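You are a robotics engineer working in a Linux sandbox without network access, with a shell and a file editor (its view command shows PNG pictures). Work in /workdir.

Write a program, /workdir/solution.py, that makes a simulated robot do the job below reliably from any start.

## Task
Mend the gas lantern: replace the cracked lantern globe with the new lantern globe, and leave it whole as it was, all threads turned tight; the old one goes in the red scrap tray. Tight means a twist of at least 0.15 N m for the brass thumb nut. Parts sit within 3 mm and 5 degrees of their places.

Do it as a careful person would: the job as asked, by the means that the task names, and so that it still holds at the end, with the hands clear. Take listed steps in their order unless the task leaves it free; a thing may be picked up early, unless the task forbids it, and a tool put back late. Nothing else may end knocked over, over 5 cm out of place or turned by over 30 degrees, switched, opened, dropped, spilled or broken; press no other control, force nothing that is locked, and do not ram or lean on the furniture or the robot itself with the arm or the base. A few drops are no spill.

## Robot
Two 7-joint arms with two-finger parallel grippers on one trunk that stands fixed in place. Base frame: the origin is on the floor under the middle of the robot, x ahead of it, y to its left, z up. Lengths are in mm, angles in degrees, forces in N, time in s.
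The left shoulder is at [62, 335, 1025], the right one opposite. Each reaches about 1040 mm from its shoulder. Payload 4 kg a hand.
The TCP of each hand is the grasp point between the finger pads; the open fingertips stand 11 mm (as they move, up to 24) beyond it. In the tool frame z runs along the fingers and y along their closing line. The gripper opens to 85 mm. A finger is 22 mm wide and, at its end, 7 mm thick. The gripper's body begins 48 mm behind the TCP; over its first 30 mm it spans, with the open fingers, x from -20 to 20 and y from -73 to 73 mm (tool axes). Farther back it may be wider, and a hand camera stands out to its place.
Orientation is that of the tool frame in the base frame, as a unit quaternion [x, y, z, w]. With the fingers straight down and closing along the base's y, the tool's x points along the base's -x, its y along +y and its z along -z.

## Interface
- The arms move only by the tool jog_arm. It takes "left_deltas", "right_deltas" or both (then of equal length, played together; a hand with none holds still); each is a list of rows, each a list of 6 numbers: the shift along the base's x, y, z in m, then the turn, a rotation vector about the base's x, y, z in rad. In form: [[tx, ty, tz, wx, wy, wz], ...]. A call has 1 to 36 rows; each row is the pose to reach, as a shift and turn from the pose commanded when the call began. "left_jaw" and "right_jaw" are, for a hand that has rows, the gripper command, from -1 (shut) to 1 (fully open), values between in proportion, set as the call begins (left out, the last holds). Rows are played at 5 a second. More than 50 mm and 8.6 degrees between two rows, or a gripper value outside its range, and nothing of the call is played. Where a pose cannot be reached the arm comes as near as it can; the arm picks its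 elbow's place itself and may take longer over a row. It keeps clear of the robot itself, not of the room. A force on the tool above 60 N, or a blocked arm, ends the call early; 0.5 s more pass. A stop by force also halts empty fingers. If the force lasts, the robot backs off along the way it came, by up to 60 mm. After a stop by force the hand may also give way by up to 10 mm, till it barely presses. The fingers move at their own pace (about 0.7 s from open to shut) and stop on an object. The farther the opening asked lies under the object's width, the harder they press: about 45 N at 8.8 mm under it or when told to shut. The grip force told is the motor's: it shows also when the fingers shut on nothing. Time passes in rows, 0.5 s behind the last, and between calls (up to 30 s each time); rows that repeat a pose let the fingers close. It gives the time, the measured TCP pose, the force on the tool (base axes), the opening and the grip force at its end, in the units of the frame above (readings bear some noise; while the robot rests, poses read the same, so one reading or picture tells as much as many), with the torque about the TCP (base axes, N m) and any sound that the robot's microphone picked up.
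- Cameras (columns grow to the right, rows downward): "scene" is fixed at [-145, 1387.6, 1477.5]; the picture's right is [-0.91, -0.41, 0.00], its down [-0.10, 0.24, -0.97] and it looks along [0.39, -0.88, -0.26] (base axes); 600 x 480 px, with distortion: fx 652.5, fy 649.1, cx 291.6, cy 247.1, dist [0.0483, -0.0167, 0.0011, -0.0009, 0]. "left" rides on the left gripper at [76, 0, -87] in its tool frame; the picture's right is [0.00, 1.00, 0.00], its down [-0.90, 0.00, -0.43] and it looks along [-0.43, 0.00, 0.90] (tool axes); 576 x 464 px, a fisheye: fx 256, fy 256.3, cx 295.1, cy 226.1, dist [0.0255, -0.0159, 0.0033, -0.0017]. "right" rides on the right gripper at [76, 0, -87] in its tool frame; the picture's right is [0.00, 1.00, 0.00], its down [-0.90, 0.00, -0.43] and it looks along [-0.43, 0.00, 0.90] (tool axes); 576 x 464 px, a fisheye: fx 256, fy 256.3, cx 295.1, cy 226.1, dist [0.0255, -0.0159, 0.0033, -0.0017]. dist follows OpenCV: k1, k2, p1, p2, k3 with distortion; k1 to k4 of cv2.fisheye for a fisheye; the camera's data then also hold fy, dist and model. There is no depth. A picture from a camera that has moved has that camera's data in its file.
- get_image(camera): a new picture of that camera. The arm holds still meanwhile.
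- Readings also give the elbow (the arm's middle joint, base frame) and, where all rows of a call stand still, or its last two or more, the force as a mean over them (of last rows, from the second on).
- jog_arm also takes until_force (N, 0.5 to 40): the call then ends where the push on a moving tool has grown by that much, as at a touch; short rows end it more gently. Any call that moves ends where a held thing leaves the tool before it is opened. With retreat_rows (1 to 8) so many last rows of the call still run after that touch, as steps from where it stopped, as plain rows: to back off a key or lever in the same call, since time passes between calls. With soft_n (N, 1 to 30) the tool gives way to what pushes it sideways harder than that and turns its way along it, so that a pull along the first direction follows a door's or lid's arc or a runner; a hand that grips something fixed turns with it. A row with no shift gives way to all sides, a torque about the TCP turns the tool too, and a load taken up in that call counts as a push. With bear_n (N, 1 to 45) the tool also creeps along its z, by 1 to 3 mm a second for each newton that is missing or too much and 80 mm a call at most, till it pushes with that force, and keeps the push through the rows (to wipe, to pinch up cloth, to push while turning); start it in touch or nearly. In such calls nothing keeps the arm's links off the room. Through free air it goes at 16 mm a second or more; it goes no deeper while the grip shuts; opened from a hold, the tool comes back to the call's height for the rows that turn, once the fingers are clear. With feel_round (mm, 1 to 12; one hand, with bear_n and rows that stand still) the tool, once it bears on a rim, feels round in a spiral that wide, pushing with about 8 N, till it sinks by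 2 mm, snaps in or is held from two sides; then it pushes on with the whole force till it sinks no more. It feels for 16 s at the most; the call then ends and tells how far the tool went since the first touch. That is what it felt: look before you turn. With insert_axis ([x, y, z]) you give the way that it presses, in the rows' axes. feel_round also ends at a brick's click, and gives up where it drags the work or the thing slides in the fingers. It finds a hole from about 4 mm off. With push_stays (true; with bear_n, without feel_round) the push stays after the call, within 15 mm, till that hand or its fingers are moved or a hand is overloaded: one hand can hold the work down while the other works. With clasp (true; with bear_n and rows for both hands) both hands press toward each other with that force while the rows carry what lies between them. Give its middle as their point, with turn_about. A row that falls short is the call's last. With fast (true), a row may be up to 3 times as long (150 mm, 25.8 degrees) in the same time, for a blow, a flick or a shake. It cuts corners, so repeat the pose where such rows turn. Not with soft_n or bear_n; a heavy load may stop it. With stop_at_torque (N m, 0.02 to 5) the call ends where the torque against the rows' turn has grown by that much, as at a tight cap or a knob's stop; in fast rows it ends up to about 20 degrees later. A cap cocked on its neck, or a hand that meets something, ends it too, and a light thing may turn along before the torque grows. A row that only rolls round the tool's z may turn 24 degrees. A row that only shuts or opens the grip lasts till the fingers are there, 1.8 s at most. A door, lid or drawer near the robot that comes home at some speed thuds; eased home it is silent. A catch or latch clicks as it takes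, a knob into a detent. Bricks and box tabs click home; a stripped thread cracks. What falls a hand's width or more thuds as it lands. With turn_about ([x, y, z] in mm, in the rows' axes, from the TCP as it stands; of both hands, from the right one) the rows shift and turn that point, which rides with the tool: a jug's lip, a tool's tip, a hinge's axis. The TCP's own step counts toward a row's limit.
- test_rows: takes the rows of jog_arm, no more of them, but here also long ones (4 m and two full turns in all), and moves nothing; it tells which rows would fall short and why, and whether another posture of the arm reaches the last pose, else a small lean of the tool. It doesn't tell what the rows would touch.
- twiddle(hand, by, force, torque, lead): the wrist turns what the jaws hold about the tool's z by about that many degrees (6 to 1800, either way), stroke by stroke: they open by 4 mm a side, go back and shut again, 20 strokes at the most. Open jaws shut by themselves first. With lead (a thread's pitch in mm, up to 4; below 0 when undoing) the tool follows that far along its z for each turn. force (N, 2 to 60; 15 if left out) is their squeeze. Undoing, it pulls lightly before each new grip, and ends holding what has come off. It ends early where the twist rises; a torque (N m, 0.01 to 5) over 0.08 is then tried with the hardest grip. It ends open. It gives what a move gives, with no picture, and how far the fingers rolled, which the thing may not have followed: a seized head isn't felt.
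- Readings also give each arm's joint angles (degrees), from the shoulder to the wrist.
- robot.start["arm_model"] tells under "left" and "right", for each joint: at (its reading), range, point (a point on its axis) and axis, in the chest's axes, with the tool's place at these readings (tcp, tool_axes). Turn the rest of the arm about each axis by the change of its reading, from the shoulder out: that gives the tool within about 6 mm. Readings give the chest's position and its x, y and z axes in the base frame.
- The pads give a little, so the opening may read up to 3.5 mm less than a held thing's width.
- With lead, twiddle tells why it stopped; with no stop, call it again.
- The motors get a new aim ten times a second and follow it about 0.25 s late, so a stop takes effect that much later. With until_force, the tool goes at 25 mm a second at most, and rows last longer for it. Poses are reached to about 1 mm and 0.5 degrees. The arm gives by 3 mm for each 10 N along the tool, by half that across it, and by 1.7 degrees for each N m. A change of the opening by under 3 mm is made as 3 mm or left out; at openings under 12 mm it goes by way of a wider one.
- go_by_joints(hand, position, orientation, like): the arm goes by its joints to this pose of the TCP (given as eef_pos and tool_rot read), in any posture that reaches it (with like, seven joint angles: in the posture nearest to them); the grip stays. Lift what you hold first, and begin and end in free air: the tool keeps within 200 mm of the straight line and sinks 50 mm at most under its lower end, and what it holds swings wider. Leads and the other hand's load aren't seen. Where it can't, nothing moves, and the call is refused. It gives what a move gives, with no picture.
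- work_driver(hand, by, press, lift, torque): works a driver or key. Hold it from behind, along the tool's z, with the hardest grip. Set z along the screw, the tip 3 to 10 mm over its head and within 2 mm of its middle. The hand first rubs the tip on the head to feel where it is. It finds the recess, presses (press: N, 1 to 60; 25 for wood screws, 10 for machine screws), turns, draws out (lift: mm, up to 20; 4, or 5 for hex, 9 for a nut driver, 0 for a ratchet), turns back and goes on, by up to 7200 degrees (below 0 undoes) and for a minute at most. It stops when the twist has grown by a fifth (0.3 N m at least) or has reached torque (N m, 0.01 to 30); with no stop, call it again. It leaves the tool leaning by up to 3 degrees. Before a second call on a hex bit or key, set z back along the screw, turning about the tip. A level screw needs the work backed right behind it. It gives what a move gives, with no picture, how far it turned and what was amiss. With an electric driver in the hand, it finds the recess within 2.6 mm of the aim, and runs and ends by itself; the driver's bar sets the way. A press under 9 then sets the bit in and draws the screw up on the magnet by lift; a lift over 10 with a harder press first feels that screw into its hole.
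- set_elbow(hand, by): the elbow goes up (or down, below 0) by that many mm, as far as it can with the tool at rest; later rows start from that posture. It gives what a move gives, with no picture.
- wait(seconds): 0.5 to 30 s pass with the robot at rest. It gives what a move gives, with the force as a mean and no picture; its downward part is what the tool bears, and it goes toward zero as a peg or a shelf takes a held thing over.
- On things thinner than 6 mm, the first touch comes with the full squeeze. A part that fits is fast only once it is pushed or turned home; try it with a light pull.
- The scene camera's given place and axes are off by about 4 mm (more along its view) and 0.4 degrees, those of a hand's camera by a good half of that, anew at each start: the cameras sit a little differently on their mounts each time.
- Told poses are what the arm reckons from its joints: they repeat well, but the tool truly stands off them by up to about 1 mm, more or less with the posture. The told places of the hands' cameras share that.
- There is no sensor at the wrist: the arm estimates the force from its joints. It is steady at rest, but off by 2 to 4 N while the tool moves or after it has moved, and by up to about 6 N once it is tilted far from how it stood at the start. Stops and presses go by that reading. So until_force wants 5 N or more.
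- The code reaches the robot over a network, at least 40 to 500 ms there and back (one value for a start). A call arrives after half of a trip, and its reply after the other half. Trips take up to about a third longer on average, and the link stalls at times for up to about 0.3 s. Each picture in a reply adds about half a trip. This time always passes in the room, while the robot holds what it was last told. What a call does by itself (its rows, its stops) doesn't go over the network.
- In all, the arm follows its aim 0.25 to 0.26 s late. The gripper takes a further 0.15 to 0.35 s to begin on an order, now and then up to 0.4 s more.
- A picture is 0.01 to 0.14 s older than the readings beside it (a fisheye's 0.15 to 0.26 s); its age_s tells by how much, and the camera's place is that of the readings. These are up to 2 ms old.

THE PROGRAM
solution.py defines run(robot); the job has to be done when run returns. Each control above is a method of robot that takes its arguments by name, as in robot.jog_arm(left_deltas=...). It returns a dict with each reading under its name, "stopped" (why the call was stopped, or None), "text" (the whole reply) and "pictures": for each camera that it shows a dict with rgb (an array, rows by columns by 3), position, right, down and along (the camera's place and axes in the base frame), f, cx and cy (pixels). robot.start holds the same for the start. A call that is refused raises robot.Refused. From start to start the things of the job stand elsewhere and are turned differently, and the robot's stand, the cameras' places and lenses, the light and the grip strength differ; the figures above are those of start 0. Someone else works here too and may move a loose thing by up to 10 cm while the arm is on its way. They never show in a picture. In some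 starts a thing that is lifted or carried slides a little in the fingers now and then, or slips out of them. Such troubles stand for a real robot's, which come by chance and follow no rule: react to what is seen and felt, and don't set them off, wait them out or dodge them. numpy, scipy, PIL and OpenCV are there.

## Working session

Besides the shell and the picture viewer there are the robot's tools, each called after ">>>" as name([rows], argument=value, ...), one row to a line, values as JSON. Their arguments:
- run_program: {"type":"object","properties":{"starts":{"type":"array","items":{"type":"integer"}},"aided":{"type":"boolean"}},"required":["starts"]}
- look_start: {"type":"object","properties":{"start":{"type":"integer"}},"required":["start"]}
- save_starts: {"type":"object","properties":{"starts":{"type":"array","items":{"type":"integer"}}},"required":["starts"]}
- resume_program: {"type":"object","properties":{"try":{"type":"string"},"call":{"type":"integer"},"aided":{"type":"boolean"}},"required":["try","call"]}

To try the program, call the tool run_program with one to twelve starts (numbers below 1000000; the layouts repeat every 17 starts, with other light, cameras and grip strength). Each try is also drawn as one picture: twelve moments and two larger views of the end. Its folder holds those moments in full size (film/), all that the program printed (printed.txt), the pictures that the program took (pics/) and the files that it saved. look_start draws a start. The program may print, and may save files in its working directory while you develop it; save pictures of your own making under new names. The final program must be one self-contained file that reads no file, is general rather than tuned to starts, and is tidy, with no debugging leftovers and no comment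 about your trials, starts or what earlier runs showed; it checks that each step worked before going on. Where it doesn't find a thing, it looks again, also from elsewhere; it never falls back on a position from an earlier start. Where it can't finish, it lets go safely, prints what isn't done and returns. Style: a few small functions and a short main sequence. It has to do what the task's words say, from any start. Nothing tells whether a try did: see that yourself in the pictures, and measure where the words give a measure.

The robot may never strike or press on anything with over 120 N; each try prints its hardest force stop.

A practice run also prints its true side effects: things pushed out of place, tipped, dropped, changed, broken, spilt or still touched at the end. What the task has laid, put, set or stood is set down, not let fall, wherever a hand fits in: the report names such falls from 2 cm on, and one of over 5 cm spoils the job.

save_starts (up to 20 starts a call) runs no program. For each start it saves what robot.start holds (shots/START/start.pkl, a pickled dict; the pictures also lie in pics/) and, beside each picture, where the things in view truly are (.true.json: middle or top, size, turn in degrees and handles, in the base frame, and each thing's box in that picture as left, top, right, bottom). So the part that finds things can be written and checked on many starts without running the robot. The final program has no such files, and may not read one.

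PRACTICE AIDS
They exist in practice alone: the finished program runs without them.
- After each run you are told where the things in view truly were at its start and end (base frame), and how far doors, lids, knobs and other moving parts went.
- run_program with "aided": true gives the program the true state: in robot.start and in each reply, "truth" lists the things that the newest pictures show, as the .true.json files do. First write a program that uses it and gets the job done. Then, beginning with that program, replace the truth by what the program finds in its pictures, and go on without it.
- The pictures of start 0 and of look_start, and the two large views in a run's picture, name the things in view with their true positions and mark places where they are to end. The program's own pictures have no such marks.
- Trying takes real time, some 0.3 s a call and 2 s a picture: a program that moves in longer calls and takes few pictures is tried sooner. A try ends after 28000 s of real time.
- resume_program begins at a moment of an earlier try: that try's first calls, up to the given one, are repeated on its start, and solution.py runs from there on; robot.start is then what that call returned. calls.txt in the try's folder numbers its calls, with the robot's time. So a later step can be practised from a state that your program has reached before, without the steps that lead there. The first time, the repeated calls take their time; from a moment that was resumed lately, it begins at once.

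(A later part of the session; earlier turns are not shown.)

View /workdir/dev/v.png

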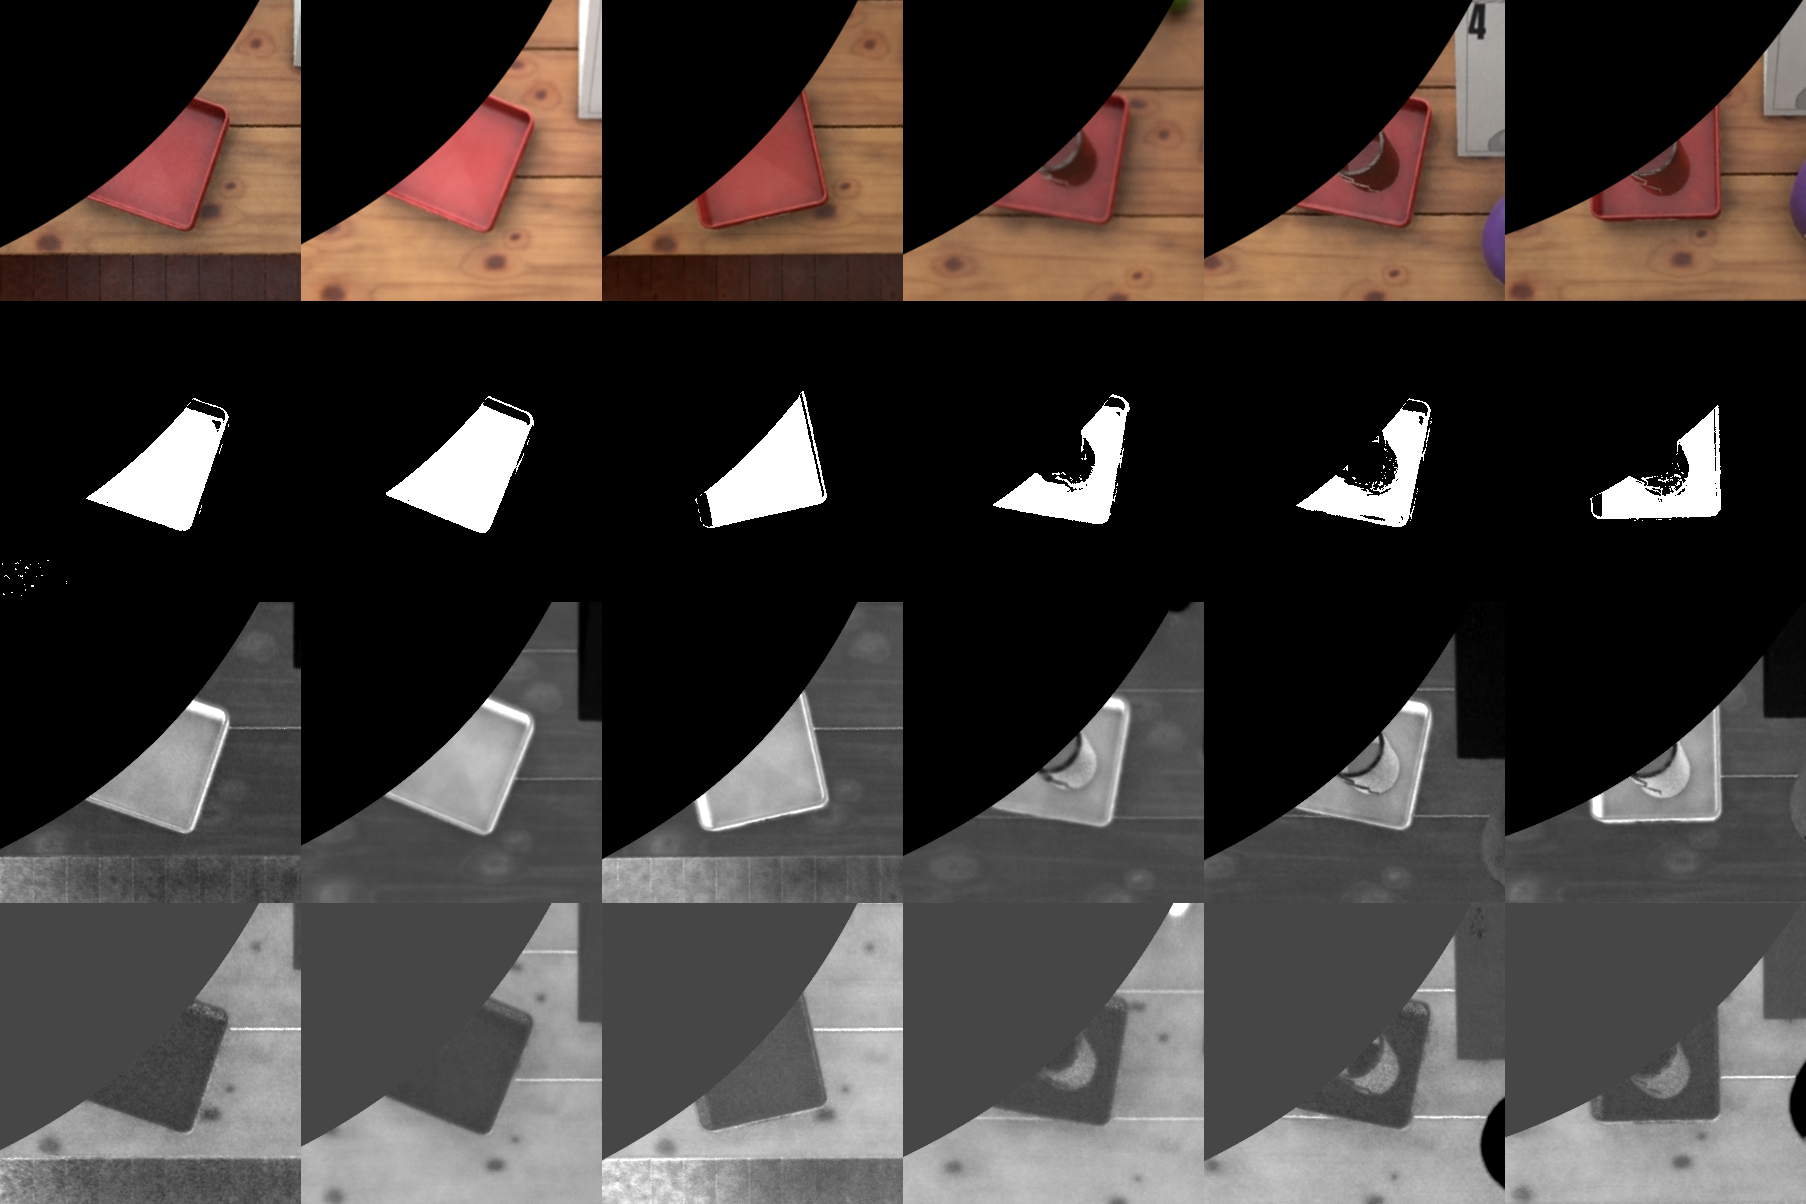

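```bash
cd /workdir; cat dev/prog.py
```

```text
"""Mend the gas lantern: swap its cracked globe for the new one.

The right hand does the work and finds things with its camera; the left hand
steadies the lantern while the nut is turned.  Lengths are in mm, angles in
degrees.  The place of a thing is the middle of its underside.
"""
from dataclasses import dataclass, field, replace

import cv2
import numpy as np
from scipy.spatial.transform import Rotation


class Mishap(Exception):
    """A step did not go as it should and has to be tried again."""


@dataclass(frozen=True)
class Part:
    name: str
    outline: tuple = field(compare=False)       # its rims as seen from above: (height, radius)
    seat: float                 # its height over the bench when it is laid on the lantern
    grip: float                 # the TCP's height over its underside when it is held
    width: float                # the opening when it is held
    spot: float                 # how far beside the lantern it waits
    thread: float = 0           # how far it screws down from its seat
    lean: float = 0             # the hand leans to stay off the lantern's rod
    yellow: tuple = (-9, 9)     # bounds of log G/B on its top
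    distinct: float = .7        # the score that tells it from the lantern's own rims
    play: tuple = (5, 5, 12)    # how far round it is sought in the fingers

    @property
    def radius(self):
        return max(radius for _, radius in self.outline)

    @property
    def height(self):
        return self.outline[0][0]

    @property
    def jaw(self):
        return self.width + 20


NUT = Part('nut', ((16, 3.25), (16, 13.6)), 204, 27, 27, 210, thread=6, yellow=(.15, 1), play=(0, 0, 12))
HOOD = Part('hood', ((24, 3.25), (24, 15), (0, 44.4)), 174, 37, 29, 115, yellow=(-.25, .15))
NEW_GLOBE = Part('new globe', ((68, 29), (68, 26), (0, 26)), 112, 48, 57.5, 310,
                 lean=30, distinct=.92, play=(5, 5, 40))
OLD_GLOBE = replace(NEW_GLOBE, name='cracked globe', lean=35)
UPTURNED_HOOD = replace(HOOD, outline=((24, 44.4), (11, 3.25)))
COLLAR = ((16, 8),)                         # the rim that shows on an upturned nut

ROD, TIGHT_NUT, WAIST = 209, 198, 116       # heights over the bench
CANISTER, WAIST_WIDTH = 108, 70             # diameters
ROD_TIP = ((ROD, 1.7), (ROD, 3.3))
LANTERN_TOPS = (ROD_TIP + ((118, 35.2), (112, 30)),     # bare, with a globe on, with the hood on
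                ((ROD, 3.3), (180, 29), (180, 26), (112, 26)),
                ROD_TIP + ((198, 15), (174, 44.4)))
PITCH, STROKE, TIGHT = 1, 300, .25          # mm a turn, degrees a stroke, N m
TUG = 4                                     # a lift that frees a loose nut from the start of its thread
TRAY_SIDE, TRAY_RIM, TRAY_FLOOR = 130, 22, 4
PURPLE, RED = .25 - .45j, .66 + 0j
NOMINAL_BENCH = 860                         # its true height is measured by touch

SHUT_TIPS = 24.3                            # shut fingertips stand this far beyond the TCP
CAMERA = np.array([76., 0, -87])            # in the tool frame
STANDBY = np.array([330., 380, 1200])
HOLD_HEADING, HOLD_LEAN = 125, -66
TIPPING_SPOT = 175                          # this far beside the lantern the hand has room to lean
BESIDE = np.array([-10., -220, 0])          # from the lantern to the right hand's part of the bench
DETOURS = np.array([[0, -320, 0], [-20, -220, 0], [0, -110, 0], [-70, 0, 0], [0, 110, 0], [0, 220, 0]])
BERTH, HEADROOM = 112, 22                   # a carried part's way round the lantern's axis, and over things
SURE = .72                                  # an outline with this score is really there
TRIES = 6


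# ---------------------------------------------------------------- geometry

def up(height):
    return np.array([0., 0., height])


def apart(a, b):
    """Level distance."""
    return np.linalg.norm((a - b)[..., :2], axis=-1)


def bearing(vector):
    return np.degrees(np.arctan2(vector[1], vector[0]))


def attitude(heading, lean):
    """Fingers down and the camera toward heading, then the fingers tipped that way by lean."""
    return Rotation.from_euler('xyz', [180, -lean, heading], degrees=True)


def circle(height, radius, count=32):
    angles = np.linspace(0, 2 * np.pi, count + 1)
    return np.c_[radius * np.cos(angles), radius * np.sin(angles), np.full(count + 1, height)]


def lattice(span, step):
    """Points that fill a box of these half sizes, as an array over x, y and z."""
    axes = [np.arange(-(half // step), half // step + 1) * step for half in span]
    return np.stack(np.meshgrid(*axes, indexing='ij'), -1)


def footprint(heading, lean):
    """Level offsets from the TCP that the gripper's body, the camera and the wrist cover."""
    blocks = (((20, 80, 0), up(-55)), ((30, 30, 0), CAMERA), ((40, 40, 0), up(-150)))
    bulk = np.vstack([middle + lattice(span, 10).reshape(-1, 3) for span, middle in blocks])
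    return attitude(heading, lean).apply(bulk) * [1, 1, 0]


# ------------------------------------------------------------------ vision

def pixels(picture, points):
    """Where points show in a fisheye picture, as column + 1j * row."""
    axes = np.array([picture['right'], picture['down'], picture['along']])
    x, y, z = np.moveaxis((points - picture['position']) @ axes.T, -1, 0)
    off_axis = np.hypot(x, y) + 1e-9
    angle = np.arctan2(off_axis, z)
    scale = angle * np.polyval([*picture['dist'][::-1], 1], angle ** 2) / off_axis
    return picture['cx'] + picture['f'] * scale * x + 1j * (picture['cy'] + picture['fy'] * scale * y)


def sample(image, at):
    return cv2.remap(image, at.real.astype(np.float32), at.imag.astype(np.float32), cv2.INTER_LINEAR)


def tints(picture, points):
    """Colours at a grid of points, whatever the brightness: log R/G + 1j * log G/B."""
    red, green, blue = cv2.split(np.log(sample(picture['rgb'], pixels(picture, points)) + 15.))
    return red - green + 1j * (green - blue)


def edges(picture):
    """Strength and doubled direction of the edges, evened out for local contrast."""
    red, green, blue = cv2.split(np.log(picture['rgb'].astype(np.float32) + 15))
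    layers = np.dstack([(red + 2 * green + blue) / 4, blue - red, 2 * (green - red)])
    layers = cv2.GaussianBlur(layers, (0, 0), .7)
    slope = (cv2.Scharr(layers, -1, 1, 0) + 1j * cv2.Scharr(layers, -1, 0, 1)) / 32
    contrast = cv2.GaussianBlur((abs(slope) ** 2).sum(2), (0, 0), 2.5) + .012 ** 2
    grain = (slope ** 2).sum(2) / contrast
    grain /= np.sqrt(abs(grain) + 1e-9)
    return np.dstack([grain.real, grain.imag]).astype(np.float32)


def rim_scores(picture, grain, rim, places):
    """How well the picture's edges run along a rim put at each of the places."""
    at = pixels(picture, places[:, None] + circle(*rim, 32 if rim[1] > 5 else 16))
    tangent = np.exp(2j * np.angle(np.gradient(at, axis=1)))
    edge = sample(grain, at)
    return -(edge[..., 0] * tangent.real + edge[..., 1] * tangent.imag).mean(1)


def anywhere(places):
    return True


def fit(picture, outline, guess, span, allowed=anywhere):
    """The allowed place within span of guess where an outline fits best, and its score."""
    grain = edges(picture)
    step = np.linalg.norm(guess + up(outline[0][0]) - picture['position']) / picture['f']
    for _ in range(3):
        places = guess + lattice(span, step).reshape(-1, 3)
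        scores = np.hstack([allowed(some) * np.mean([rim_scores(picture, grain, rim, some) for rim in outline], 0)
                            for some in np.array_split(places, len(places) // 20000 + 1)])
        guess = places[scores.argmax()]
        span, step = np.sign(span) * step * 1.5, step / 3
    return guess, scores.max()


def best_of(picture, outlines, guess, reach):
    """Which of some outlines fits best on the level of guess, with its place and score."""
    fits = [(outline, *fit(picture, outline, guess, (reach, reach, 0))) for outline in outlines]
    return max(fits, key=lambda found: found[2])


def sight(picture, part, guess, span, allowed=anywhere, sure=SURE):
    """The part's place within span of guess, or None if it is not to be seen there."""
    place, score = fit(picture, part.outline, guess, span, allowed)
    yellow = np.median(tints(picture, place + circle(part.height, 9)[None]).imag)
    return place if score > sure and part.yellow[0] < yellow < part.yellow[1] else None


def cluttered(picture, points):
    """For each row of points, the share that shows lantern or leaflet rather than bench or tray."""
    tint = tints(picture, points)
    return np.mean((tint.real < .12) | (tint.imag < -.15), axis=1)


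def patches(plan, mask):
    """Each patch of a mask over a grid of points: its middle, its sides and the bearing of the shorter."""
    step = plan[1, 0, 0] - plan[0, 0, 0]
    mask = cv2.medianBlur(mask.astype(np.uint8), 5)
    for border in cv2.findContours(mask, cv2.RETR_EXTERNAL, cv2.CHAIN_APPROX_SIMPLE)[0]:
        (column, row), sides, angle = cv2.minAreaRect(border)
        yield plan[0, 0] + [step * row, step * column, 0], step * np.sort(sides), 90 * (sides[0] < sides[1]) - angle


def best_patch(picture, tint, size, guess):
    """The patch of a colour, on the level of guess, that is nearest in size: its middle and its misfit."""
    plan = guess + lattice((260, 360, 0), 2)[:, :, 0]
    mask = abs(tints(picture, plan) - tint) < .17
    found = [(middle, abs(sides - size).max()) for middle, sides, _ in patches(plan, mask)]
    return min(found, key=lambda candidate: candidate[1], default=(guess, size))


def brass(picture, bench):
    """The nut on the bench under the camera, however it lies: its place and, if on its side, its axis."""
    plan = np.array([*picture['position'][:2], bench + 13]) + lattice((130, 150, 0), 1)[:, :, 0]
    tint = tints(picture, plan)
    wood = np.median(tint.imag[tint.real >= np.median(tint.real)])
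    for middle, (short, long), axis in patches(plan, tint.imag > wood + .11):
        top = tints(picture, middle + circle(0, 6)[None])
        yellow = np.median(top.real) < .24 and np.median(top.imag) > wood + .15
        if yellow and short > 12 and 23 < long < 35 and cluttered(picture, middle + circle(-13, 24)[None]) < .6:
            return middle - up(13), axis if short < .8 * long else None


def bare_bench(picture, middle):
    """A grid of points round middle, and how much bare wood surrounds each."""
    plan = middle + lattice((120, 190, 0), 2)[:, :, 0]
    tint = tints(picture, plan)
    shade = np.log(sample(picture['rgb'], pixels(picture, plan))[..., 1] + 15.)
    wood = np.median(tint.real) + 1j * np.median(tint.imag)
    bare = (abs(tint - wood) < .1) & (abs(shade - np.median(shade)) < .3)
    bare = np.pad(cv2.medianBlur(bare.astype(np.uint8), 21), 1)
    return plan, 2 * cv2.distanceTransform(bare, cv2.DIST_L2, 5)[1:-1, 1:-1]


# -------------------------------------------------------------------- arms

class Arm:
    def __init__(self, robot, name):
        self.robot, self.name = robot, name
        self.side = 1 if name == 'left' else -1
        self.shoulder = np.array([62., 335 * self.side, 1025])
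        self.load = self.lost = None
        self.read(robot.start)

    def read(self, reply):
        """Take in the readings.  The heading is counted on through whole turns of the wrist."""
        self.position = np.array(reply[f'{self.name}_eef_pos'], float)
        self.rotation = Rotation.from_quat(reply[f'{self.name}_tool_rot'])
        self.width = reply[f'{self.name}_width']
        ahead, across, along = self.rotation.as_matrix().T
        rough = self.outward(self.position) - self.side * reply[f'{self.name}_joint angles'][6]
        self.heading = rough + (bearing(across) + 90 - rough + 180) % 360 - 180
        self.lean = np.degrees(np.arctan2(ahead[2], -along[2]))

    def outward(self, place):
        """The heading with the wrist in the middle of its range."""
        return bearing(place - self.shoulder)

    def move(self, shift=np.zeros(3), heading=None, lean=None, jaw=None, step=35, turn=7.5, **stops):
        """Turn the tool and take it through one or more shifts; tell whether the move was stopped."""
        now = np.array([self.heading, self.lean])
        change = np.array([now[0] if heading is None else heading, now[1] if lean is None else lean]) - now
        if np.linalg.norm(change) > 36 * turn:
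            self.move(shift / 2, *(now + change / 2), jaw=jaw, step=step)
            return self.move(shift / 2, heading, lean, step=step)
        origin = attitude(*now) if lean is None else self.rotation
        way = np.vstack([np.zeros(3), shift])
        marks = np.r_[0, np.linalg.norm(np.diff(way, axis=0), axis=1).cumsum()]
        count = min(36, 1 + int(max(marks[-1] / step, np.linalg.norm(change) / turn)))
        rows, last = [], np.zeros(3)
        for share in np.arange(1, count + 1) / count:
            short = (attitude(*(now + share * change)) * origin.inv()).as_rotvec()
            long = short * (1 - 2 * np.pi / max(np.linalg.norm(short), 1e-9))
            last = min(short, long, key=lambda vector: np.linalg.norm(vector - last))
            rows.append([*(np.interp(share * marks[-1], marks, axis) / 1000 for axis in way.T), *last])
        orders = {f'{self.name}_deltas': rows, **stops}
        if jaw is not None:
            orders[f'{self.name}_jaw'] = min(1, jaw / 42.5 - 1)
            self.load = None
        reply = self.robot.jog_arm(**orders)
        self.read(reply)
        if self.load and (self.width < self.load.width - 8 or 'left the tool' in reply['text']):
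            self.lost, self.load = self.load, None
            raise Mishap(f'the {self.lost.name} slipped out')
        if reply['stopped'] and not stops:
            raise Mishap(f'the {self.name} arm was stopped')
        return bool(reply['stopped'])

    def go(self, position, heading=None, lean=None, **options):
        return self.move(position - self.position, heading, lean, **options)

    def feel(self, position):
        """Creep toward a position; tell whether something is in the way.  A single stop may be mere friction."""
        return all(self.go(position, step=3, until_force=6) for _ in range(2))

    def grasp(self, part):
        self.move(jaw=0)
        if abs(self.width - part.width) > 5:
            raise Mishap(f'the fingers missed the {part.name}')


# ----------------------------------------------------------------- the job

class Mender:
    def __init__(self, robot):
        self.robot = robot
        self.left, self.right = Arm(robot, 'left'), Arm(robot, 'right')
        self.picture = robot.start['pictures']['right']
        self.camera_error = np.zeros(3)
        self.in_hand = np.zeros(3)      # the held part's place in the tool frame
        self.places = {}                # where each part was last known to be
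        self.blocked = []               # places on the bench that would not take a part
        ahead = np.array([self.right.position[0] + 200, 0, NOMINAL_BENCH])
        self.lantern = best_patch(self.picture, PURPLE, CANISTER, ahead + up(50))[0] - up(50)
< truncated lines 314-490 >
...s the held part at a place."""
        return place - self.right.rotation.apply(self.in_hand)

    def gauge(self, part, play):
        """See how the part sits in the fingers; tell whether it sits upright."""
        arm = self.right
        place, _ = fit(self.snap(), part.outline, self.held_place(), play)
        place = sight(self.picture, part, place, (3, 3, 0))
        if place is not None:
            self.in_hand = arm.rotation.inv().apply(place - arm.position)
        return place is not None

    def route(self, part, start, goal):
        """Places from above start to above goal that keep a part just clear of all it passes."""
        way = np.linspace(start, goal, 60)
        ends = [apart(end, self.lantern) - 1 for end in (start, goal) if not self.on_lantern(end)]
        things = [(self.lantern, min([BERTH + part.lean, *ends]), ROD), (self.tray, TRAY_SIDE, TRAY_RIM)]
        for other, place in self.others_on_bench(part).items():
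            things.append((place, other.radius + part.radius + 45, other.height))
        tops = [height * (apart(way, place) < reach) for place, reach, height in things]
        way[:, 2] = self.lantern[2] + np.max(tops, axis=0) + HEADROOM
        return way

    def heading_for(self, part, start, goal):
        """The heading that keeps the hand's bulk best off the lantern and the leaflet along a route."""
        way, easiest = self.route(part, start, goal), self.right.outward((start + goal) / 2)
        turns = np.arange(-4, 5) * 15 if part.lean else np.arange(-9, 10) * 15
        shadows = np.array([footprint(easiest + turn, part.lean) for turn in turns]) + up(self.lantern[2])
        trouble = np.zeros(len(turns))
        for x, y, _ in way[way[:, 2] < self.lantern[2] + ROD]:
            below = shadows + [x, y, 0]
            close = np.mean(apart(below, self.lantern) < 85, axis=1)
            trouble = np.maximum(trouble, close + cluttered(self.picture, below))
        return easiest + turns[np.argmin(trouble + abs(turns) / 5000)]

    def reach_for(self, part, goal):
        """Find a part and shut the fingers on it, in a way that suits its goal."""
        arm, place = self.right, self.find(part)
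        arm.go(self.overhead(place), self.heading_for(part, place, goal), part.lean, jaw=part.jaw)
        arm.go(place + up(part.grip + 40))
        closer = sight(self.snap(), part, place, (12, 12, 0), sure=.6)
        if closer is None:
            raise Mishap(f'the {part.name} is no longer where it was')
        if not self.on_lantern(place):
            place = closer
        arm.go(place + up(part.grip + 40))
        arm.feel(place + up(part.grip))
        raised = arm.position[2] - part.grip - place[2]     # it may lie on something
        if raised > 14:
            raise Mishap(f'the way to the {part.name} is blocked')
        arm.grasp(part)
        self.in_hand = arm.rotation.inv().apply(place + up(raised) - arm.position)

    def take(self, part, goal):
        """Lift a part a little from wherever it is."""
        arm = self.right
        self.reach_for(part, goal)
        self.gauge(part, (6, 6, 0))
        arm.load, gripped_at = part, arm.position
        arm.move(up(TUG), step=2)
        if arm.feel(gripped_at + up(HEADROOM)):
            arm.go(gripped_at)
            arm.load = None
            raise Mishap(f'the {part.name} is stuck')

    def bring(self, part, goal):
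        """Carry a part to above a goal, low over the bench so that it cannot fall far."""
        arm = self.right
        if arm.load:
            arm.move(heading=self.heading_for(part, self.held_place(), goal))
        else:
            self.take(part, goal)
        way = self.tcp_for(self.route(part, self.held_place(), goal))
        arm.go(way[0], step=10)
        arm.go(way)
        self.places[part] = goal

    def lower(self, place):
        """Let the held part down on a place; tell how far off that level it came to rest."""
        touched = self.right.feel(self.tcp_for(place - up(10)))
        return abs(self.held_place()[2] - place[2]) if touched else np.inf

    def set_down(self, part, place):
        """Stand a part on a place.  If it touches early at one place after another, it has slid in the fingers."""
        self.bring(part, place)
        self.gauge(part, part.play)
        if self.lower(place) > 14 + 15 * len(self.blocked):
            self.blocked.append(place)
            raise Mishap(f'the {part.name} found no room to stand')
        self.right.move(jaw=part.jaw)
        self.rise()

    def free_spot(self, part, distance):
        """The free place for a part that is nearest to a point at this distance beside the lantern."""
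        middle = self.lantern + BESIDE
        plan, room = bare_bench(self.look(middle), middle)
        margins = [room - part.radius - 12, apart(plan, self.lantern) - BERTH, 0 * room]
        margins += [apart(plan, place) - 70 for place in self.blocked]
        for other, place in self.others_on_bench(part).items():
            seen = self.sight_on_bench(other) if apart(place, middle) < 200 else None
            self.places[other] = place if seen is None else seen
            margins.append(apart(plan, self.places[other]) - max(part.radius + other.radius + 25, 85))
        merit = np.min(margins, axis=0) - apart(plan, self.lantern - [0, distance, 0]) / 10
        return plan.reshape(-1, 3)[merit.argmax()]

    def park(self, part):
        self.set_down(part, self.free_spot(part, part.spot))

    def scrap(self, part):
        self.set_down(part, self.find_tray())
        if apart(self.find(part), self.find_tray()) > TRAY_SIDE / 2:
            raise Mishap(f'the {part.name} is not in the tray')

    def seat(self, part):
        """Put a part on the lantern, feeling round a little if it does not go down."""
        arm, lift = self.right, up(ROD + 12 - part.seat)
        place = self.find_lantern() + up(part.seat)
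        self.bring(part, place)
        for nudge in np.vstack([np.zeros((2, 3)), circle(0, 1.4, 6)[1:]]):
            arm.go(self.tcp_for(place + lift))
            if not self.gauge(part, part.play):
                raise Mishap(f'the {part.name} sits askew in the fingers')
            arm.go(self.tcp_for(place + nudge + lift))
            if self.lower(place + nudge) < 3:
                break
        else:
            raise Mishap(f'the {part.name} does not go down on its seat')
        arm.move(jaw=part.jaw)
        if apart(self.find(part), self.lantern) > 3:
            raise Mishap(f'the {part.name} is off its seat')

    def let_go(self):
        """Empty the right hand, setting down what it still holds, and lift it clear."""
        arm = self.right
        if arm.load:
            self.park(arm.load)
        elif arm.width > 5 and arm.position[2] < self.overhead(arm.position)[2] - 3:
            arm.move(jaw=arm.width + 20)
        self.rise()

    # Fallen parts

    def spot_nut(self):
        """Find the nut by its colour and see from straight above how it lies."""
        for picture in self.views(self.places[NUT]):
            found = brass(picture, self.lantern[2])
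            if found and apart(found[0], picture['position']) > 15:
                found = brass(self.look(found[0]), self.lantern[2])
            if found:
                self.places[NUT] = found[0]
                return found
        raise Mishap('the nut was not found')

    def nut_upright(self, place):
        self.right.go(place + up(70))
        place = sight(self.snap(), NUT, place, (12, 12, 0))
        return place is not None and fit(self.picture, COLLAR, place, (2, 2, 0))[1] < .3

    def touch_down(self, place, heading, lean, jaw):
        """Bring the fingertips down at a place on the bench, as far as they go."""
        arm = self.right
        self.in_hand = np.array([-lean / 7, 0, SHUT_TIPS])
        arm.go(self.overhead(place), heading, max(lean, 0), jaw=jaw)
        arm.go(place + up(130), heading, lean, step=10)
        arm.feel(self.tcp_for(place + up(5)))

    def drag(self, place, shift, heading, lean):
        """Draw a thing over the bench under the shut fingertips."""
        self.touch_down(place, heading, lean, 0)
        self.right.move(np.outer([0, 1], shift) - up(3), step=3)

    def shift_nut(self, place, goal, before, after):
        """Move the nut with the fingertips, while the hand goes from one heading and lean to another."""
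        arm = self.right
        self.touch_down(place, *before, NUT.jaw)
        arm.move(jaw=0)
        if arm.width < 10:
            raise Mishap('the fingers missed the nut')
        way = self.tcp_for(self.route(NUT, place, goal) + up(5))
        arm.go(way[0], step=10)
        arm.go(way)
        arm.go(goal + up(55), *after)
        self.lower(goal)
        arm.move(jaw=NUT.jaw)
        self.places[NUT] = goal

    def stand_up_nut(self):
        """Draw a fallen nut out of any corner, and tip it by quarter turns till it stands upright."""
        goal, ring = self.free_spot(NUT, TIPPING_SPOT), circle(0, 31)[1:]
        aslant = self.right.outward(goal) - 60
        for _ in range(10):
            place, axis = self.spot_nut()
            crowding = cluttered(self.picture, place + ring[:, None]) @ ring
            slanted = self.heading_for(replace(NUT, lean=32), place, goal), 32
            if np.linalg.norm(crowding) > 120:
                self.drag(place, -30 * crowding / np.linalg.norm(crowding), *slanted)
            elif apart(place, goal) > 25:
                self.shift_nut(place, goal, slanted, slanted)
            elif axis is not None:
                self.shift_nut(place, goal, (aslant + (axis - aslant + 90) % 180 - 90, 0), (aslant, 45))
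            elif self.nut_upright(place):
                return
            else:
                self.shift_nut(place, goal, (aslant, -34), (aslant, 45))
        raise Mishap('the nut does not stand upright')

    def roll_hood(self, place):
        """Grip the upturned hood across the edge of its rim, turn it over and lay it where it was."""
        arm, aslant = self.right, self.right.outward(place) - 60
        ahead, along = attitude(aslant, 0).apply([1, 0, 0]), attitude(aslant, 60).apply([0, 0, 1])
        grip = place + up(HOOD.height - 1) - 13 * ahead - 11 * along
        arm.go(self.overhead(grip - 50 * along), aslant, 30, jaw=85)
        arm.go(grip - 50 * along, aslant, 60)
        arm.feel(grip)
        arm.move(jaw=0)
        if arm.width < 60:
            raise Mishap('the fingers missed the hood')
        arm.move(up(120), step=10)
        arm.go(place - 40 * ahead + up(150), aslant, 0)
        arm.move(heading=aslant + 180, turn=15)
        arm.move(lean=-60)
        arm.feel(arm.position - up(100))
        arm.move(jaw=85)
        arm.move(-30 * along, step=5)

    def stand_up_hood(self):
        """Turn the hood over if it lies on its back, first drawing it away from the lantern if need be."""
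        goal, outlines = self.lantern + [-40, -190, 0], (HOOD.outline, UPTURNED_HOOD.outline)
        for _ in range(4):
            place = self.seek_on_bench(UPTURNED_HOOD)
            if place is None or best_of(self.picture, outlines, place, 8)[0] == HOOD.outline:
                return
            self.places[HOOD] = place
            if 0 < self.lantern[1] - place[1] < 170:
                self.drag(place, goal - place, self.heading_for(HOOD, place, goal), 0)
            else:
                self.roll_hood(place)
        raise Mishap('the hood does not stand upright')

    def recover(self):
        """After a slip, stand the part up again if it has tumbled onto the bench."""
        stand_up = {NUT: self.stand_up_nut, HOOD: self.stand_up_hood}.get(self.right.lost)
        if stand_up:
            self.stand_off()
            if self.seek_on_lantern(self.right.lost) is None:
                stand_up()
        self.right.lost = None

    # The nut

    def regrip_nut(self, turn):
        """Grip the nut anew, with the wrist this far from the middle of its range."""
        arm = self.right
        arm.move(jaw=NUT.width + 11)
        arm.move(heading=arm.outward(arm.position) + turn, turn=23)
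        arm.grasp(NUT)

    def unscrew(self):
        """Turn the nut till a light pull finds it free, and leave it resting on the rod."""
        arm = self.right
        for _ in range(14):
            self.regrip_nut(-STROKE / 2)
            arm.move(up(PITCH * STROKE / 360), arm.heading + STROKE, turn=12)
            height = arm.position[2]
            arm.move(up(TUG), step=2)
            free = arm.position[2] > height + TUG * .6
            arm.move(up(-TUG))
            if free:
                return
        raise Mishap('the nut does not come off')

    def tighten(self):
        """Run the nut down the rod and turn it till it stands firm against the torque."""
        arm = self.right
        for _ in range(6):
            self.regrip_nut(STROKE / 2)
            arm.move(up(-3))
            if arm.move(up(-PITCH * STROKE / 360), arm.heading - STROKE, turn=23, stop_at_torque=.4):
                break
            arm.move(up(3))
        for _ in range(6):
            reply = self.robot.twiddle(hand='right', by=720, force=15, torque=TIGHT, lead=PITCH)
            arm.read(reply)
            if 'torque asked for' in reply['text'] and abs(reply['fingers rolled']) < 10:
                return
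        raise Mishap('the nut does not get tight')

    def nut_on_rod(self):
        self.stand_off()
        return self.on_lantern(self.find(NUT))

    def take_off_nut(self):
        if self.nut_on_rod():
            self.steady()
            self.reach_for(NUT, self.lantern + up(NUT.seat))
            self.unscrew()
            self.let_go()
        self.park(NUT)
        self.stand_off()

    def screw_on_nut(self):
        if not self.nut_on_rod():
            self.seat(NUT)
        self.steady()
        self.reach_for(NUT, self.lantern + up(NUT.seat))
        self.tighten()
        self.let_go()
        if abs(self.felt_bench() - self.lantern[2]) > 2:
            raise Mishap('the nut is not as far down as it was')

    def withdraw(self):
        self.stand_off()
        self.right.go(self.lantern + [-160, -100, 320], 0, 0)


def run(robot):
    mender = Mender(robot)
    steps = (
        ('find the things', mender.survey),
        ('make room beside the lantern', mender.park, NEW_GLOBE),
        ('take off the nut', mender.take_off_nut),
        ('take off the hood', mender.park, HOOD),
        ('put the cracked globe in the tray', mender.scrap, OLD_GLOBE),
        ('fit the new globe', mender.seat, NEW_GLOBE),
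        ('put the hood back', mender.seat, HOOD),
        ('screw the nut tight', mender.screw_on_nut),
    )
    for number, (_, *step) in enumerate(steps):
        if not mender.attempt(*step):
            print('Not done:', '; '.join(name for name, *_ in steps[number:]))
            break
    if not mender.attempt(mender.withdraw):
        print('Not done: take the hands clear')
```

```bash
cd /workdir; cat dev/t_tray.py; cat dev/wrap.py; ls; ls dev | head -100
```

```text
import sys,re,glob,pickle,os; sys.path.insert(0,'dev')
from prog import *
np.set_printoptions(suppress=True,precision=2,linewidth=200)
def load(d,n,g=(1,1,1)):
    q=pickle.load(open(f'{d}/q{n:03d}.pkl','rb')); pic=dict(q['pic']); pic['rgb']=np.clip(cv2.imread(f'{d}/q{n:03d}.png')[...,::-1]*np.array(g),0,255).astype(np.uint8)
    pic['position']=np.array(pic['position'])+Rotation.from_quat(q['read']['right_tool_rot']).apply(q['err']); return pic
TR={100:(534,160),101:(558,159),102:(596,181),103:(532,266),104:(557,232),105:(566,223),106:(604,115),107:(640,184),108:(617,120),109:(651,92),110:(655,98),111:(554,128),112:(553,190),113:(600,179),114:(593,121),115:(600,125),116:(603,183)}
TR={k%17:v for k,v in TR.items()}
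def info(d):
    n=0; step=''; last={}
    for l in open(d+'/log.txt'):
        m=re.match(r'\s+pic (\d+)',l)
        if m: n=int(m[1]); last[step]=n
        if l.startswith('=='): step=l[3:].strip()
    return last['survey'],last['scrap cracked globe'],np.array([*TR[int(d.split('start')[1])%17],882.])
if __name__=='__main__':
    rows=[]
    for d,k in (('041_start111',0),('050_start2022',0),('050_start2016',0),('050_start2017',1),('050_start2023',1),('041_start109',1)):
        d='runs/'+d; i=info(d); pic=load(d,i[k]); plan=i[2]+lattice((150,150,0),1)[::-1,::-1,0]
        t=tints(pic,plan); rgb=sample(pic['rgb'],pixels(pic,plan))[...,::-1]
        g=lambda a:cv2.cvtColor(np.clip(a,0,255).astype(np.uint8),cv2.COLOR_GRAY2BGR)
        rows.append(np.vstack([rgb,g(255*(abs(t-RED)<.17)),g(t.real*255),g((t.imag+.2)*350)]))
        c=apart(plan,i[2]); print(d,'tray re',np.percentile(t.real[c<55],[2,10,50,90,98]),'im',np.percentile(t.imag[c<55],[2,10,50,90,98]),'out re',np.percentile(t.real[c>100],[10,50,90,98]),'im',np.percentile(t.imag[c>100],[2,10,50,90]))
    cv2.imwrite('dev/v.png',np.hstack(rows))


# ---- development wrapper
import pickle, time as _time
np.set_printoptions(suppress=True, precision=1)
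_LOG = open('log.txt', 'w'); _say = print; _T = {}; _S = dict(t=0, n=0, step='', m=None, low=[])
_H = {'nut': 8, 'hood': 12, 'new globe': 34, 'cracked globe': 34}
_N = {'nut': 'brass thumb nut', 'hood': 'lantern hood', 'new globe': 'new lantern globe', 'cracked globe': 'cracked lantern globe'}
def _log(*a): _say(*a, file=_LOG, flush=True)
def print(*a): _say(f"[{_S['t']:.0f} {_S['step']}]", *a); _log('####', *a)
def _true(name):
    t = _T.get(_N[name])
    return '' if t is None else (np.array(t['centre']) - up(_H[name]), t['tilt'], round(_S['t'] - t['at']))
class _Proxy:
    def __init__(s, r): s.r = r; s.start = r.start; s.Refused = r.Refused; s.calls = 0; s.note(r.start)
    def note(s, rep):
        _S['t'] = rep.get('time_s', _S['t'])
        if 'right_eef_pos' in rep: s.last = rep
        for t in rep.get('truth') or []:
            if 'centre' in t: _T[t['name']] = dict(t, at=_S['t'])
    def __getattr__(s, name):
        def call(**kw):
            s.calls += 1
            rep = getattr(s.r, name)(**kw); s.note(rep)
            if name == 'get_image':
                _S['n'] += 1; p = rep['pictures'][kw['camera']]
                pickle.dump(dict(pic={k: v for k, v in p.items() if k != 'rgb'}, truth=dict(_T), err=_S['m'].camera_error if _S['m'] else 0,
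                                 read={k: v for k, v in s.last.items() if k not in ('pictures', 'truth')}), open(f"q{_S['n']:03d}.pkl", 'wb'))
                cv2.imwrite(f"q{_S['n']:03d}.png", p['rgb'][..., ::-1]); _log(f"  pic {_S['n']} call {s.calls}")
                return rep
            h = 'left' if 'left_deltas' in kw or kw.get('hand') == 'left' else 'right'
            m = Rotation.from_quat(rep[h + '_tool_rot']).as_matrix().T
            extra = [l for l in rep['text'].split('\n') if not l.startswith(('time_s', 'left_', 'right_', 'chest', 'right joints', 'left joints', 'taken', 'stops so far'))]
            _log(f"c{s.calls} {rep['time_s']} {h[0]}", np.array(rep[h + '_eef_pos']), f"h{(bearing(m[1]) + 270) % 360 - 180:.0f} l{np.degrees(np.arctan2(m[0][2], -m[2][2])):.0f}",
                 'w', rep[h + '_width'], 'F', np.array(rep[h + '_wrist_force']), 'j', np.round(rep[h + '_joint angles']).astype(int),
                 {k: v for k, v in kw.items() if 'deltas' not in k and 'jaw' not in k} or '', 'STOP' if rep['stopped'] else '',
                 ' | '.join(e for e in extra if 'changed by as much' not in e)[:200])
            return rep
        return call
_fit, _sight, _run, _attempt, _init = fit, sight, run, Mender.attempt, Mender.__init__
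def fit(picture, outline, *a):
    place, score = _fit(picture, outline, *a); _S['score'] = score
    if outline in LANTERN_TOPS or outline == ROD_TIP:
        g = _T.get('purple gas lantern')
        _log('    top', LANTERN_TOPS.index(outline) if outline != ROD_TIP else 'tip', place, f'{score:.2f}', '' if not g or outline != ROD_TIP else ('err', (place - g['centre'])[:2], g['tilt']))
    return place, score
def sight(picture, part, *a, **k):
    place = _sight(picture, part, *a, **k); t = _true(part.name)
    _log('    sight', part.name, a[1], place, f"{_S['score']:.2f}", '' if not t else f'true {t[0]} tilt {t[1]} age {t[2]}' if place is None else f'err {place - t[0]} tilt {t[1]} age {t[2]}')
    if place is not None: _S['low'].append((round(_S['score'] - k.get('sure', SURE), 2), part.name, _S['n']))
    return place
def attempt(s, step, *a):
    _S['step'] = step.__name__ + ' ' + ' '.join(getattr(x, 'name', None) or x.__name__ for x in a); _log('==', _S['step'])
    def logged(*a):
        try: step(*a)
        except Mishap as m:
            if 'slipped' in str(m): print('TCP', s.right.position - s.lantern)
            raise
    return _attempt(s, logged, *a)
_gauge = Mender.gauge
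def gauge(s, part, play):
    a = s.right.rotation.apply(s.in_hand); ok = _gauge(s, part, play); d = s.right.rotation.apply(s.in_hand) - a; _log('    gauge', part.name, d, ok)
    if np.linalg.norm(d) > 4: print('SLIDE', d)
    return ok
Mender.gauge = gauge
def init(s, r): _init(s, r); _S['m'] = s
_lower = Mender.lower
def lower(s, place):
    name = s.right.load.name if s.right.load else 'loose nut'; r = _lower(s, place); _log('    lower', name, place - s.lantern, f'{r:.1f} signed {s.right.position[2] - s.tcp_for(place)[2]:.1f}')
    if r > 3 and s.on_lantern(place): print('MISS', round(r, 1))
    return r
Mender.attempt, Mender.__init__, Mender.lower = attempt, init, lower
def run(robot):
    p = _Proxy(robot); _run(p); m = _S['m']
    print('cam', m.camera_error, 'bench', round(m.lantern[2], 1), 'pics', _S['n'], 'margins', [(float(a), b, c) for a, b, c in sorted(_S['low'])[:2]], 'cpu', round(_time.process_time()))
__pycache__
dev
pics
runs
shots
solution.py
start0
tmp
base.py
base2.py
base3.py
cal.pkl
cam.py
data.py
e1.py
e10.py
e11.py
e12.py
e2.py
e3.py
e4.py
e5.py
e6.py
e7.py
e8.py
e9.py
ed.py
exp1.py
exp10.py
exp2.py
exp3.py
exp4.py
exp5.py
exp6.py
exp7.py
exp8.py
exp9.py
js.sh
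lg.py
mont.py
pm.py
probe.py
prog.py
prog_016.py
prog_025.py
prog_033.py
prog_040.py
prog_042.py
prog_050.py
q.py
sh.py
st.py
t1.py
t10.py
t11.py
t2.py
t20.py
t21.py
t22.py
t23.py
t24.py
t25.py
t26.py
t3.py
t4.py
t5.py
t6.py
t7.py
t8.py
t9.py
t_light.py
t_slide.py
t_tint.py
t_tray.py
t_wide.py
tint.pkl
v.png
vis.py
wrap.py
```

```bash
cd /workdir; sed -n 296,495p dev/prog.py
```

```text
        if abs(self.width - part.width) > 5:
            raise Mishap(f'the fingers missed the {part.name}')


# ----------------------------------------------------------------- the job

class Mender:
    def __init__(self, robot):
        self.robot = robot
        self.left, self.right = Arm(robot, 'left'), Arm(robot, 'right')
        self.picture = robot.start['pictures']['right']
        self.camera_error = np.zeros(3)
        self.in_hand = np.zeros(3)      # the held part's place in the tool frame
        self.places = {}                # where each part was last known to be
        self.blocked = []               # places on the bench that would not take a part
        ahead = np.array([self.right.position[0] + 200, 0, NOMINAL_BENCH])
        self.lantern = best_patch(self.picture, PURPLE, CANISTER, ahead + up(50))[0] - up(50)
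        self.tray = best_patch(robot.start['pictures']['left'], RED, TRAY_SIDE, self.lantern)[0]

    def attempt(self, step, *arguments):
        """Do a step, starting over with an empty hand when it goes wrong."""
        self.right.lost = None
        for _ in range(TRIES):
            try:
                self.let_go()
                self.recover()
                step(*arguments)
                return True
            except (Mishap, self.robot.Refused) as mishap:
                print(f'Mishap: {mishap}.')
        return False

    # Looking

    def overhead(self, place):
        """The TCP's position over a place at which the hand and its load clear the lantern."""
        hang = -self.right.rotation.apply(self.in_hand)[2] if self.right.load else 0
        return np.array([*place[:2], self.lantern[2] + ROD + max(hang, 37) + HEADROOM])

    def rise(self):
        if self.right.position[2] < self.overhead(self.right.position)[2] - 3:
            self.right.go(self.overhead(self.right.position))

    def snap(self):
        picture = self.robot.get_image(camera='right')['pictures']['right']
        position = picture['position'] + self.right.rotation.apply(self.camera_error)
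        self.picture = {**picture, 'position': position}
        return self.picture

    def look(self, place):
        """A picture from straight above a place."""
        arm = self.right
        lean = arm.load.lean if arm.load else 30 * (apart(place, arm.shoulder) > 640)
        camera = attitude(arm.outward(place), lean).apply(CAMERA)
        self.rise()
        arm.go(self.overhead(place - camera), arm.outward(place), lean, jaw=None if arm.load else 85)
        return self.snap()

    def views(self, place):
        """Pictures of a place, first from above it and then from elsewhere."""
        others = sorted(self.lantern + DETOURS, key=lambda other: apart(other, place))
        return (self.look(spot) for spot in [place, *others])

    def on_lantern(self, place):
        return place[2] > self.lantern[2] + WAIST / 2

    def others_on_bench(self, part):
        return {other: place for other, place in self.places.items()
                if other != part and not self.on_lantern(place)}

    def find_lantern(self):
        for picture in self.views(self.lantern):
            for reach in (12, 120):
                _, place, score = best_of(picture, LANTERN_TOPS, self.lantern, reach)
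                if score > SURE:
                    if apart(place, picture['position']) > 12:
                        picture = self.look(place)
                    self.lantern = fit(picture, ROD_TIP, place, (4, 4, 0))[0]
                    return self.lantern
        raise Mishap('the lantern was not found')

    def find_tray(self):
        """Look at the tray from a little short of it, so that the fingers do not hide it."""
        outward = self.tray - self.right.shoulder
        for picture in self.views(self.tray - 150 * outward / np.linalg.norm(outward)):
            rim = np.array([*self.tray[:2], self.lantern[2] + TRAY_RIM])
            middle, misfit = best_patch(picture, RED, TRAY_SIDE, rim)
            if misfit < 25:
                self.tray = middle - up(TRAY_RIM - TRAY_FLOOR)
                return self.tray
        raise Mishap('the tray was not found')

    def sight_on_bench(self, part):
        """The part's place on the stretch of bench that the last picture shows, or None."""
        def allowed(places):
            free = [apart(places, place) > other.radius for other, place in self.others_on_bench(part).items()]
            around = places[:, None] + circle(0, part.radius + 8, 8)
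            return np.all([*free, cluttered(self.picture, around) < .6], axis=0)

        below = np.array([*self.picture['position'][:2], self.lantern[2]])
        return sight(self.picture, part, below, (130, 150, 0), allowed)

    def seek_on_bench(self, part):
        for _ in self.views(self.places[part]):
            place = self.sight_on_bench(part)
            if place is not None and apart(place, self.picture['position']) > 40:
                place = sight(self.look(place), part, place, (8, 8, 0))
            if place is not None:
                return place

    def seek_on_lantern(self, part):
        seat = self.find_lantern() + up(part.seat - part.thread / 2)
        return sight(self.picture, part, seat, (5, 5, part.thread), sure=part.distinct)

    def find(self, part):
        """Look for a part, first where it was last known to be."""
        searches = (self.seek_on_lantern, self.seek_on_bench)
        for seek in searches if self.on_lantern(self.places[part]) else reversed(searches):
            place = seek(part)
            if place is not None:
                self.places[part] = place
                return place
        raise Mishap(f'the {part.name} was not found')

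    def felt_bench(self):
        """The bench's height, as a touch on the top of the tight nut gives it."""
        arm, reach = self.right, TIGHT_NUT + NUT.height + SHUT_TIPS
        arm.go(self.overhead(self.find_lantern()), jaw=0)
        if not arm.feel(self.lantern + up(reach - 15)):
            raise Mishap('the nut was not felt')
        height = arm.position[2] - reach
        self.rise()
        return height

    def calibrate(self):
        """Work out how the camera sits on the hand from views of the nut from all sides."""
        arm, nut = self.right, self.lantern + up(TIGHT_NUT)
        terms, seen = [], []
        for turn, back in ((70, 1), (0, 1), (-70, 1), (-150, 0), (-50, 0), (50, 0), (150, 0)):
            heading = arm.outward(nut) + turn
            camera = attitude(heading, 0).apply(CAMERA) * [1, 1, 0]
            arm.go(nut + up(50) - back * camera, heading, 0, jaw=NUT.jaw)
            place = sight(self.snap(), NUT, nut, (10, 10, 0))
            if place is None:
                raise Mishap('the nut was lost from sight')
            ray = place + up(NUT.height) - self.picture['position']
            along_ray = np.c_[np.eye(2), -ray[:2] / ray[2]]
            terms.append(np.c_[np.eye(2), -along_ray @ arm.rotation.as_matrix()])
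            seen.append(place[:2])
        solution, misfit = np.linalg.lstsq(np.vstack(terms), np.hstack(seen), rcond=None)[:2]
        if misfit[0] > 10:
            raise Mishap('the views of the nut disagree')
        self.camera_error += solution[2:]

    def survey(self):
        """Learn where everything is before anything is taken apart."""
        self.stand_off()
        self.lantern[2] = self.felt_bench()
        self.calibrate()
        self.places = {part: self.lantern + up(part.seat) for part in (NUT, HOOD, OLD_GLOBE)}
        self.places[NEW_GLOBE] = self.lantern + BESIDE
        self.find(NEW_GLOBE)
        self.find_tray()

    # The left hand

    def steady(self):
        """Take hold of the lantern by the gallery under its globe."""
        self.stand_off()
        forward = attitude(HOLD_HEADING, HOLD_LEAN).apply([0, 0, 1])
        for gap, height, lean in ((200, 60, -50), (60, 0, HOLD_LEAN), (60, 0, HOLD_LEAN), (3, 0, HOLD_LEAN)):
            position = self.find_lantern() + up(WAIST + height) - gap * forward
            self.left.go(position, HOLD_HEADING, lean, step=max(15, gap / 5))
        self.left.move(jaw=0)
        if abs(self.left.width - WAIST_WIDTH) > 5:
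            raise Mishap('the left hand missed the lantern')

    def stand_off(self):
        """Take the left hand off the lantern and out of the way."""
        arm = self.left
        arm.move(jaw=85)
        if apart(arm.position, self.lantern) < 100:
            back = arm.rotation.apply([0, 0, -1])
            arm.move(60 * back, step=20)
            arm.move(140 * back + up(60), HOLD_HEADING, -50)
        arm.go(STANDBY, HOLD_HEADING, -20)

    # Taking and putting

    def held_place(self):
        return self.right.position + self.right.rotation.apply(self.in_hand)

    def tcp_for(self, place):
        """The TCP's position that has the held part at a place."""
        return place - self.right.rotation.apply(self.in_hand)

    def gauge(self, part, play):
        """See how the part sits in the fingers; tell whether it sits upright."""
        arm = self.right
        place, _ = fit(self.snap(), part.outline, self.held_place(), play)
```

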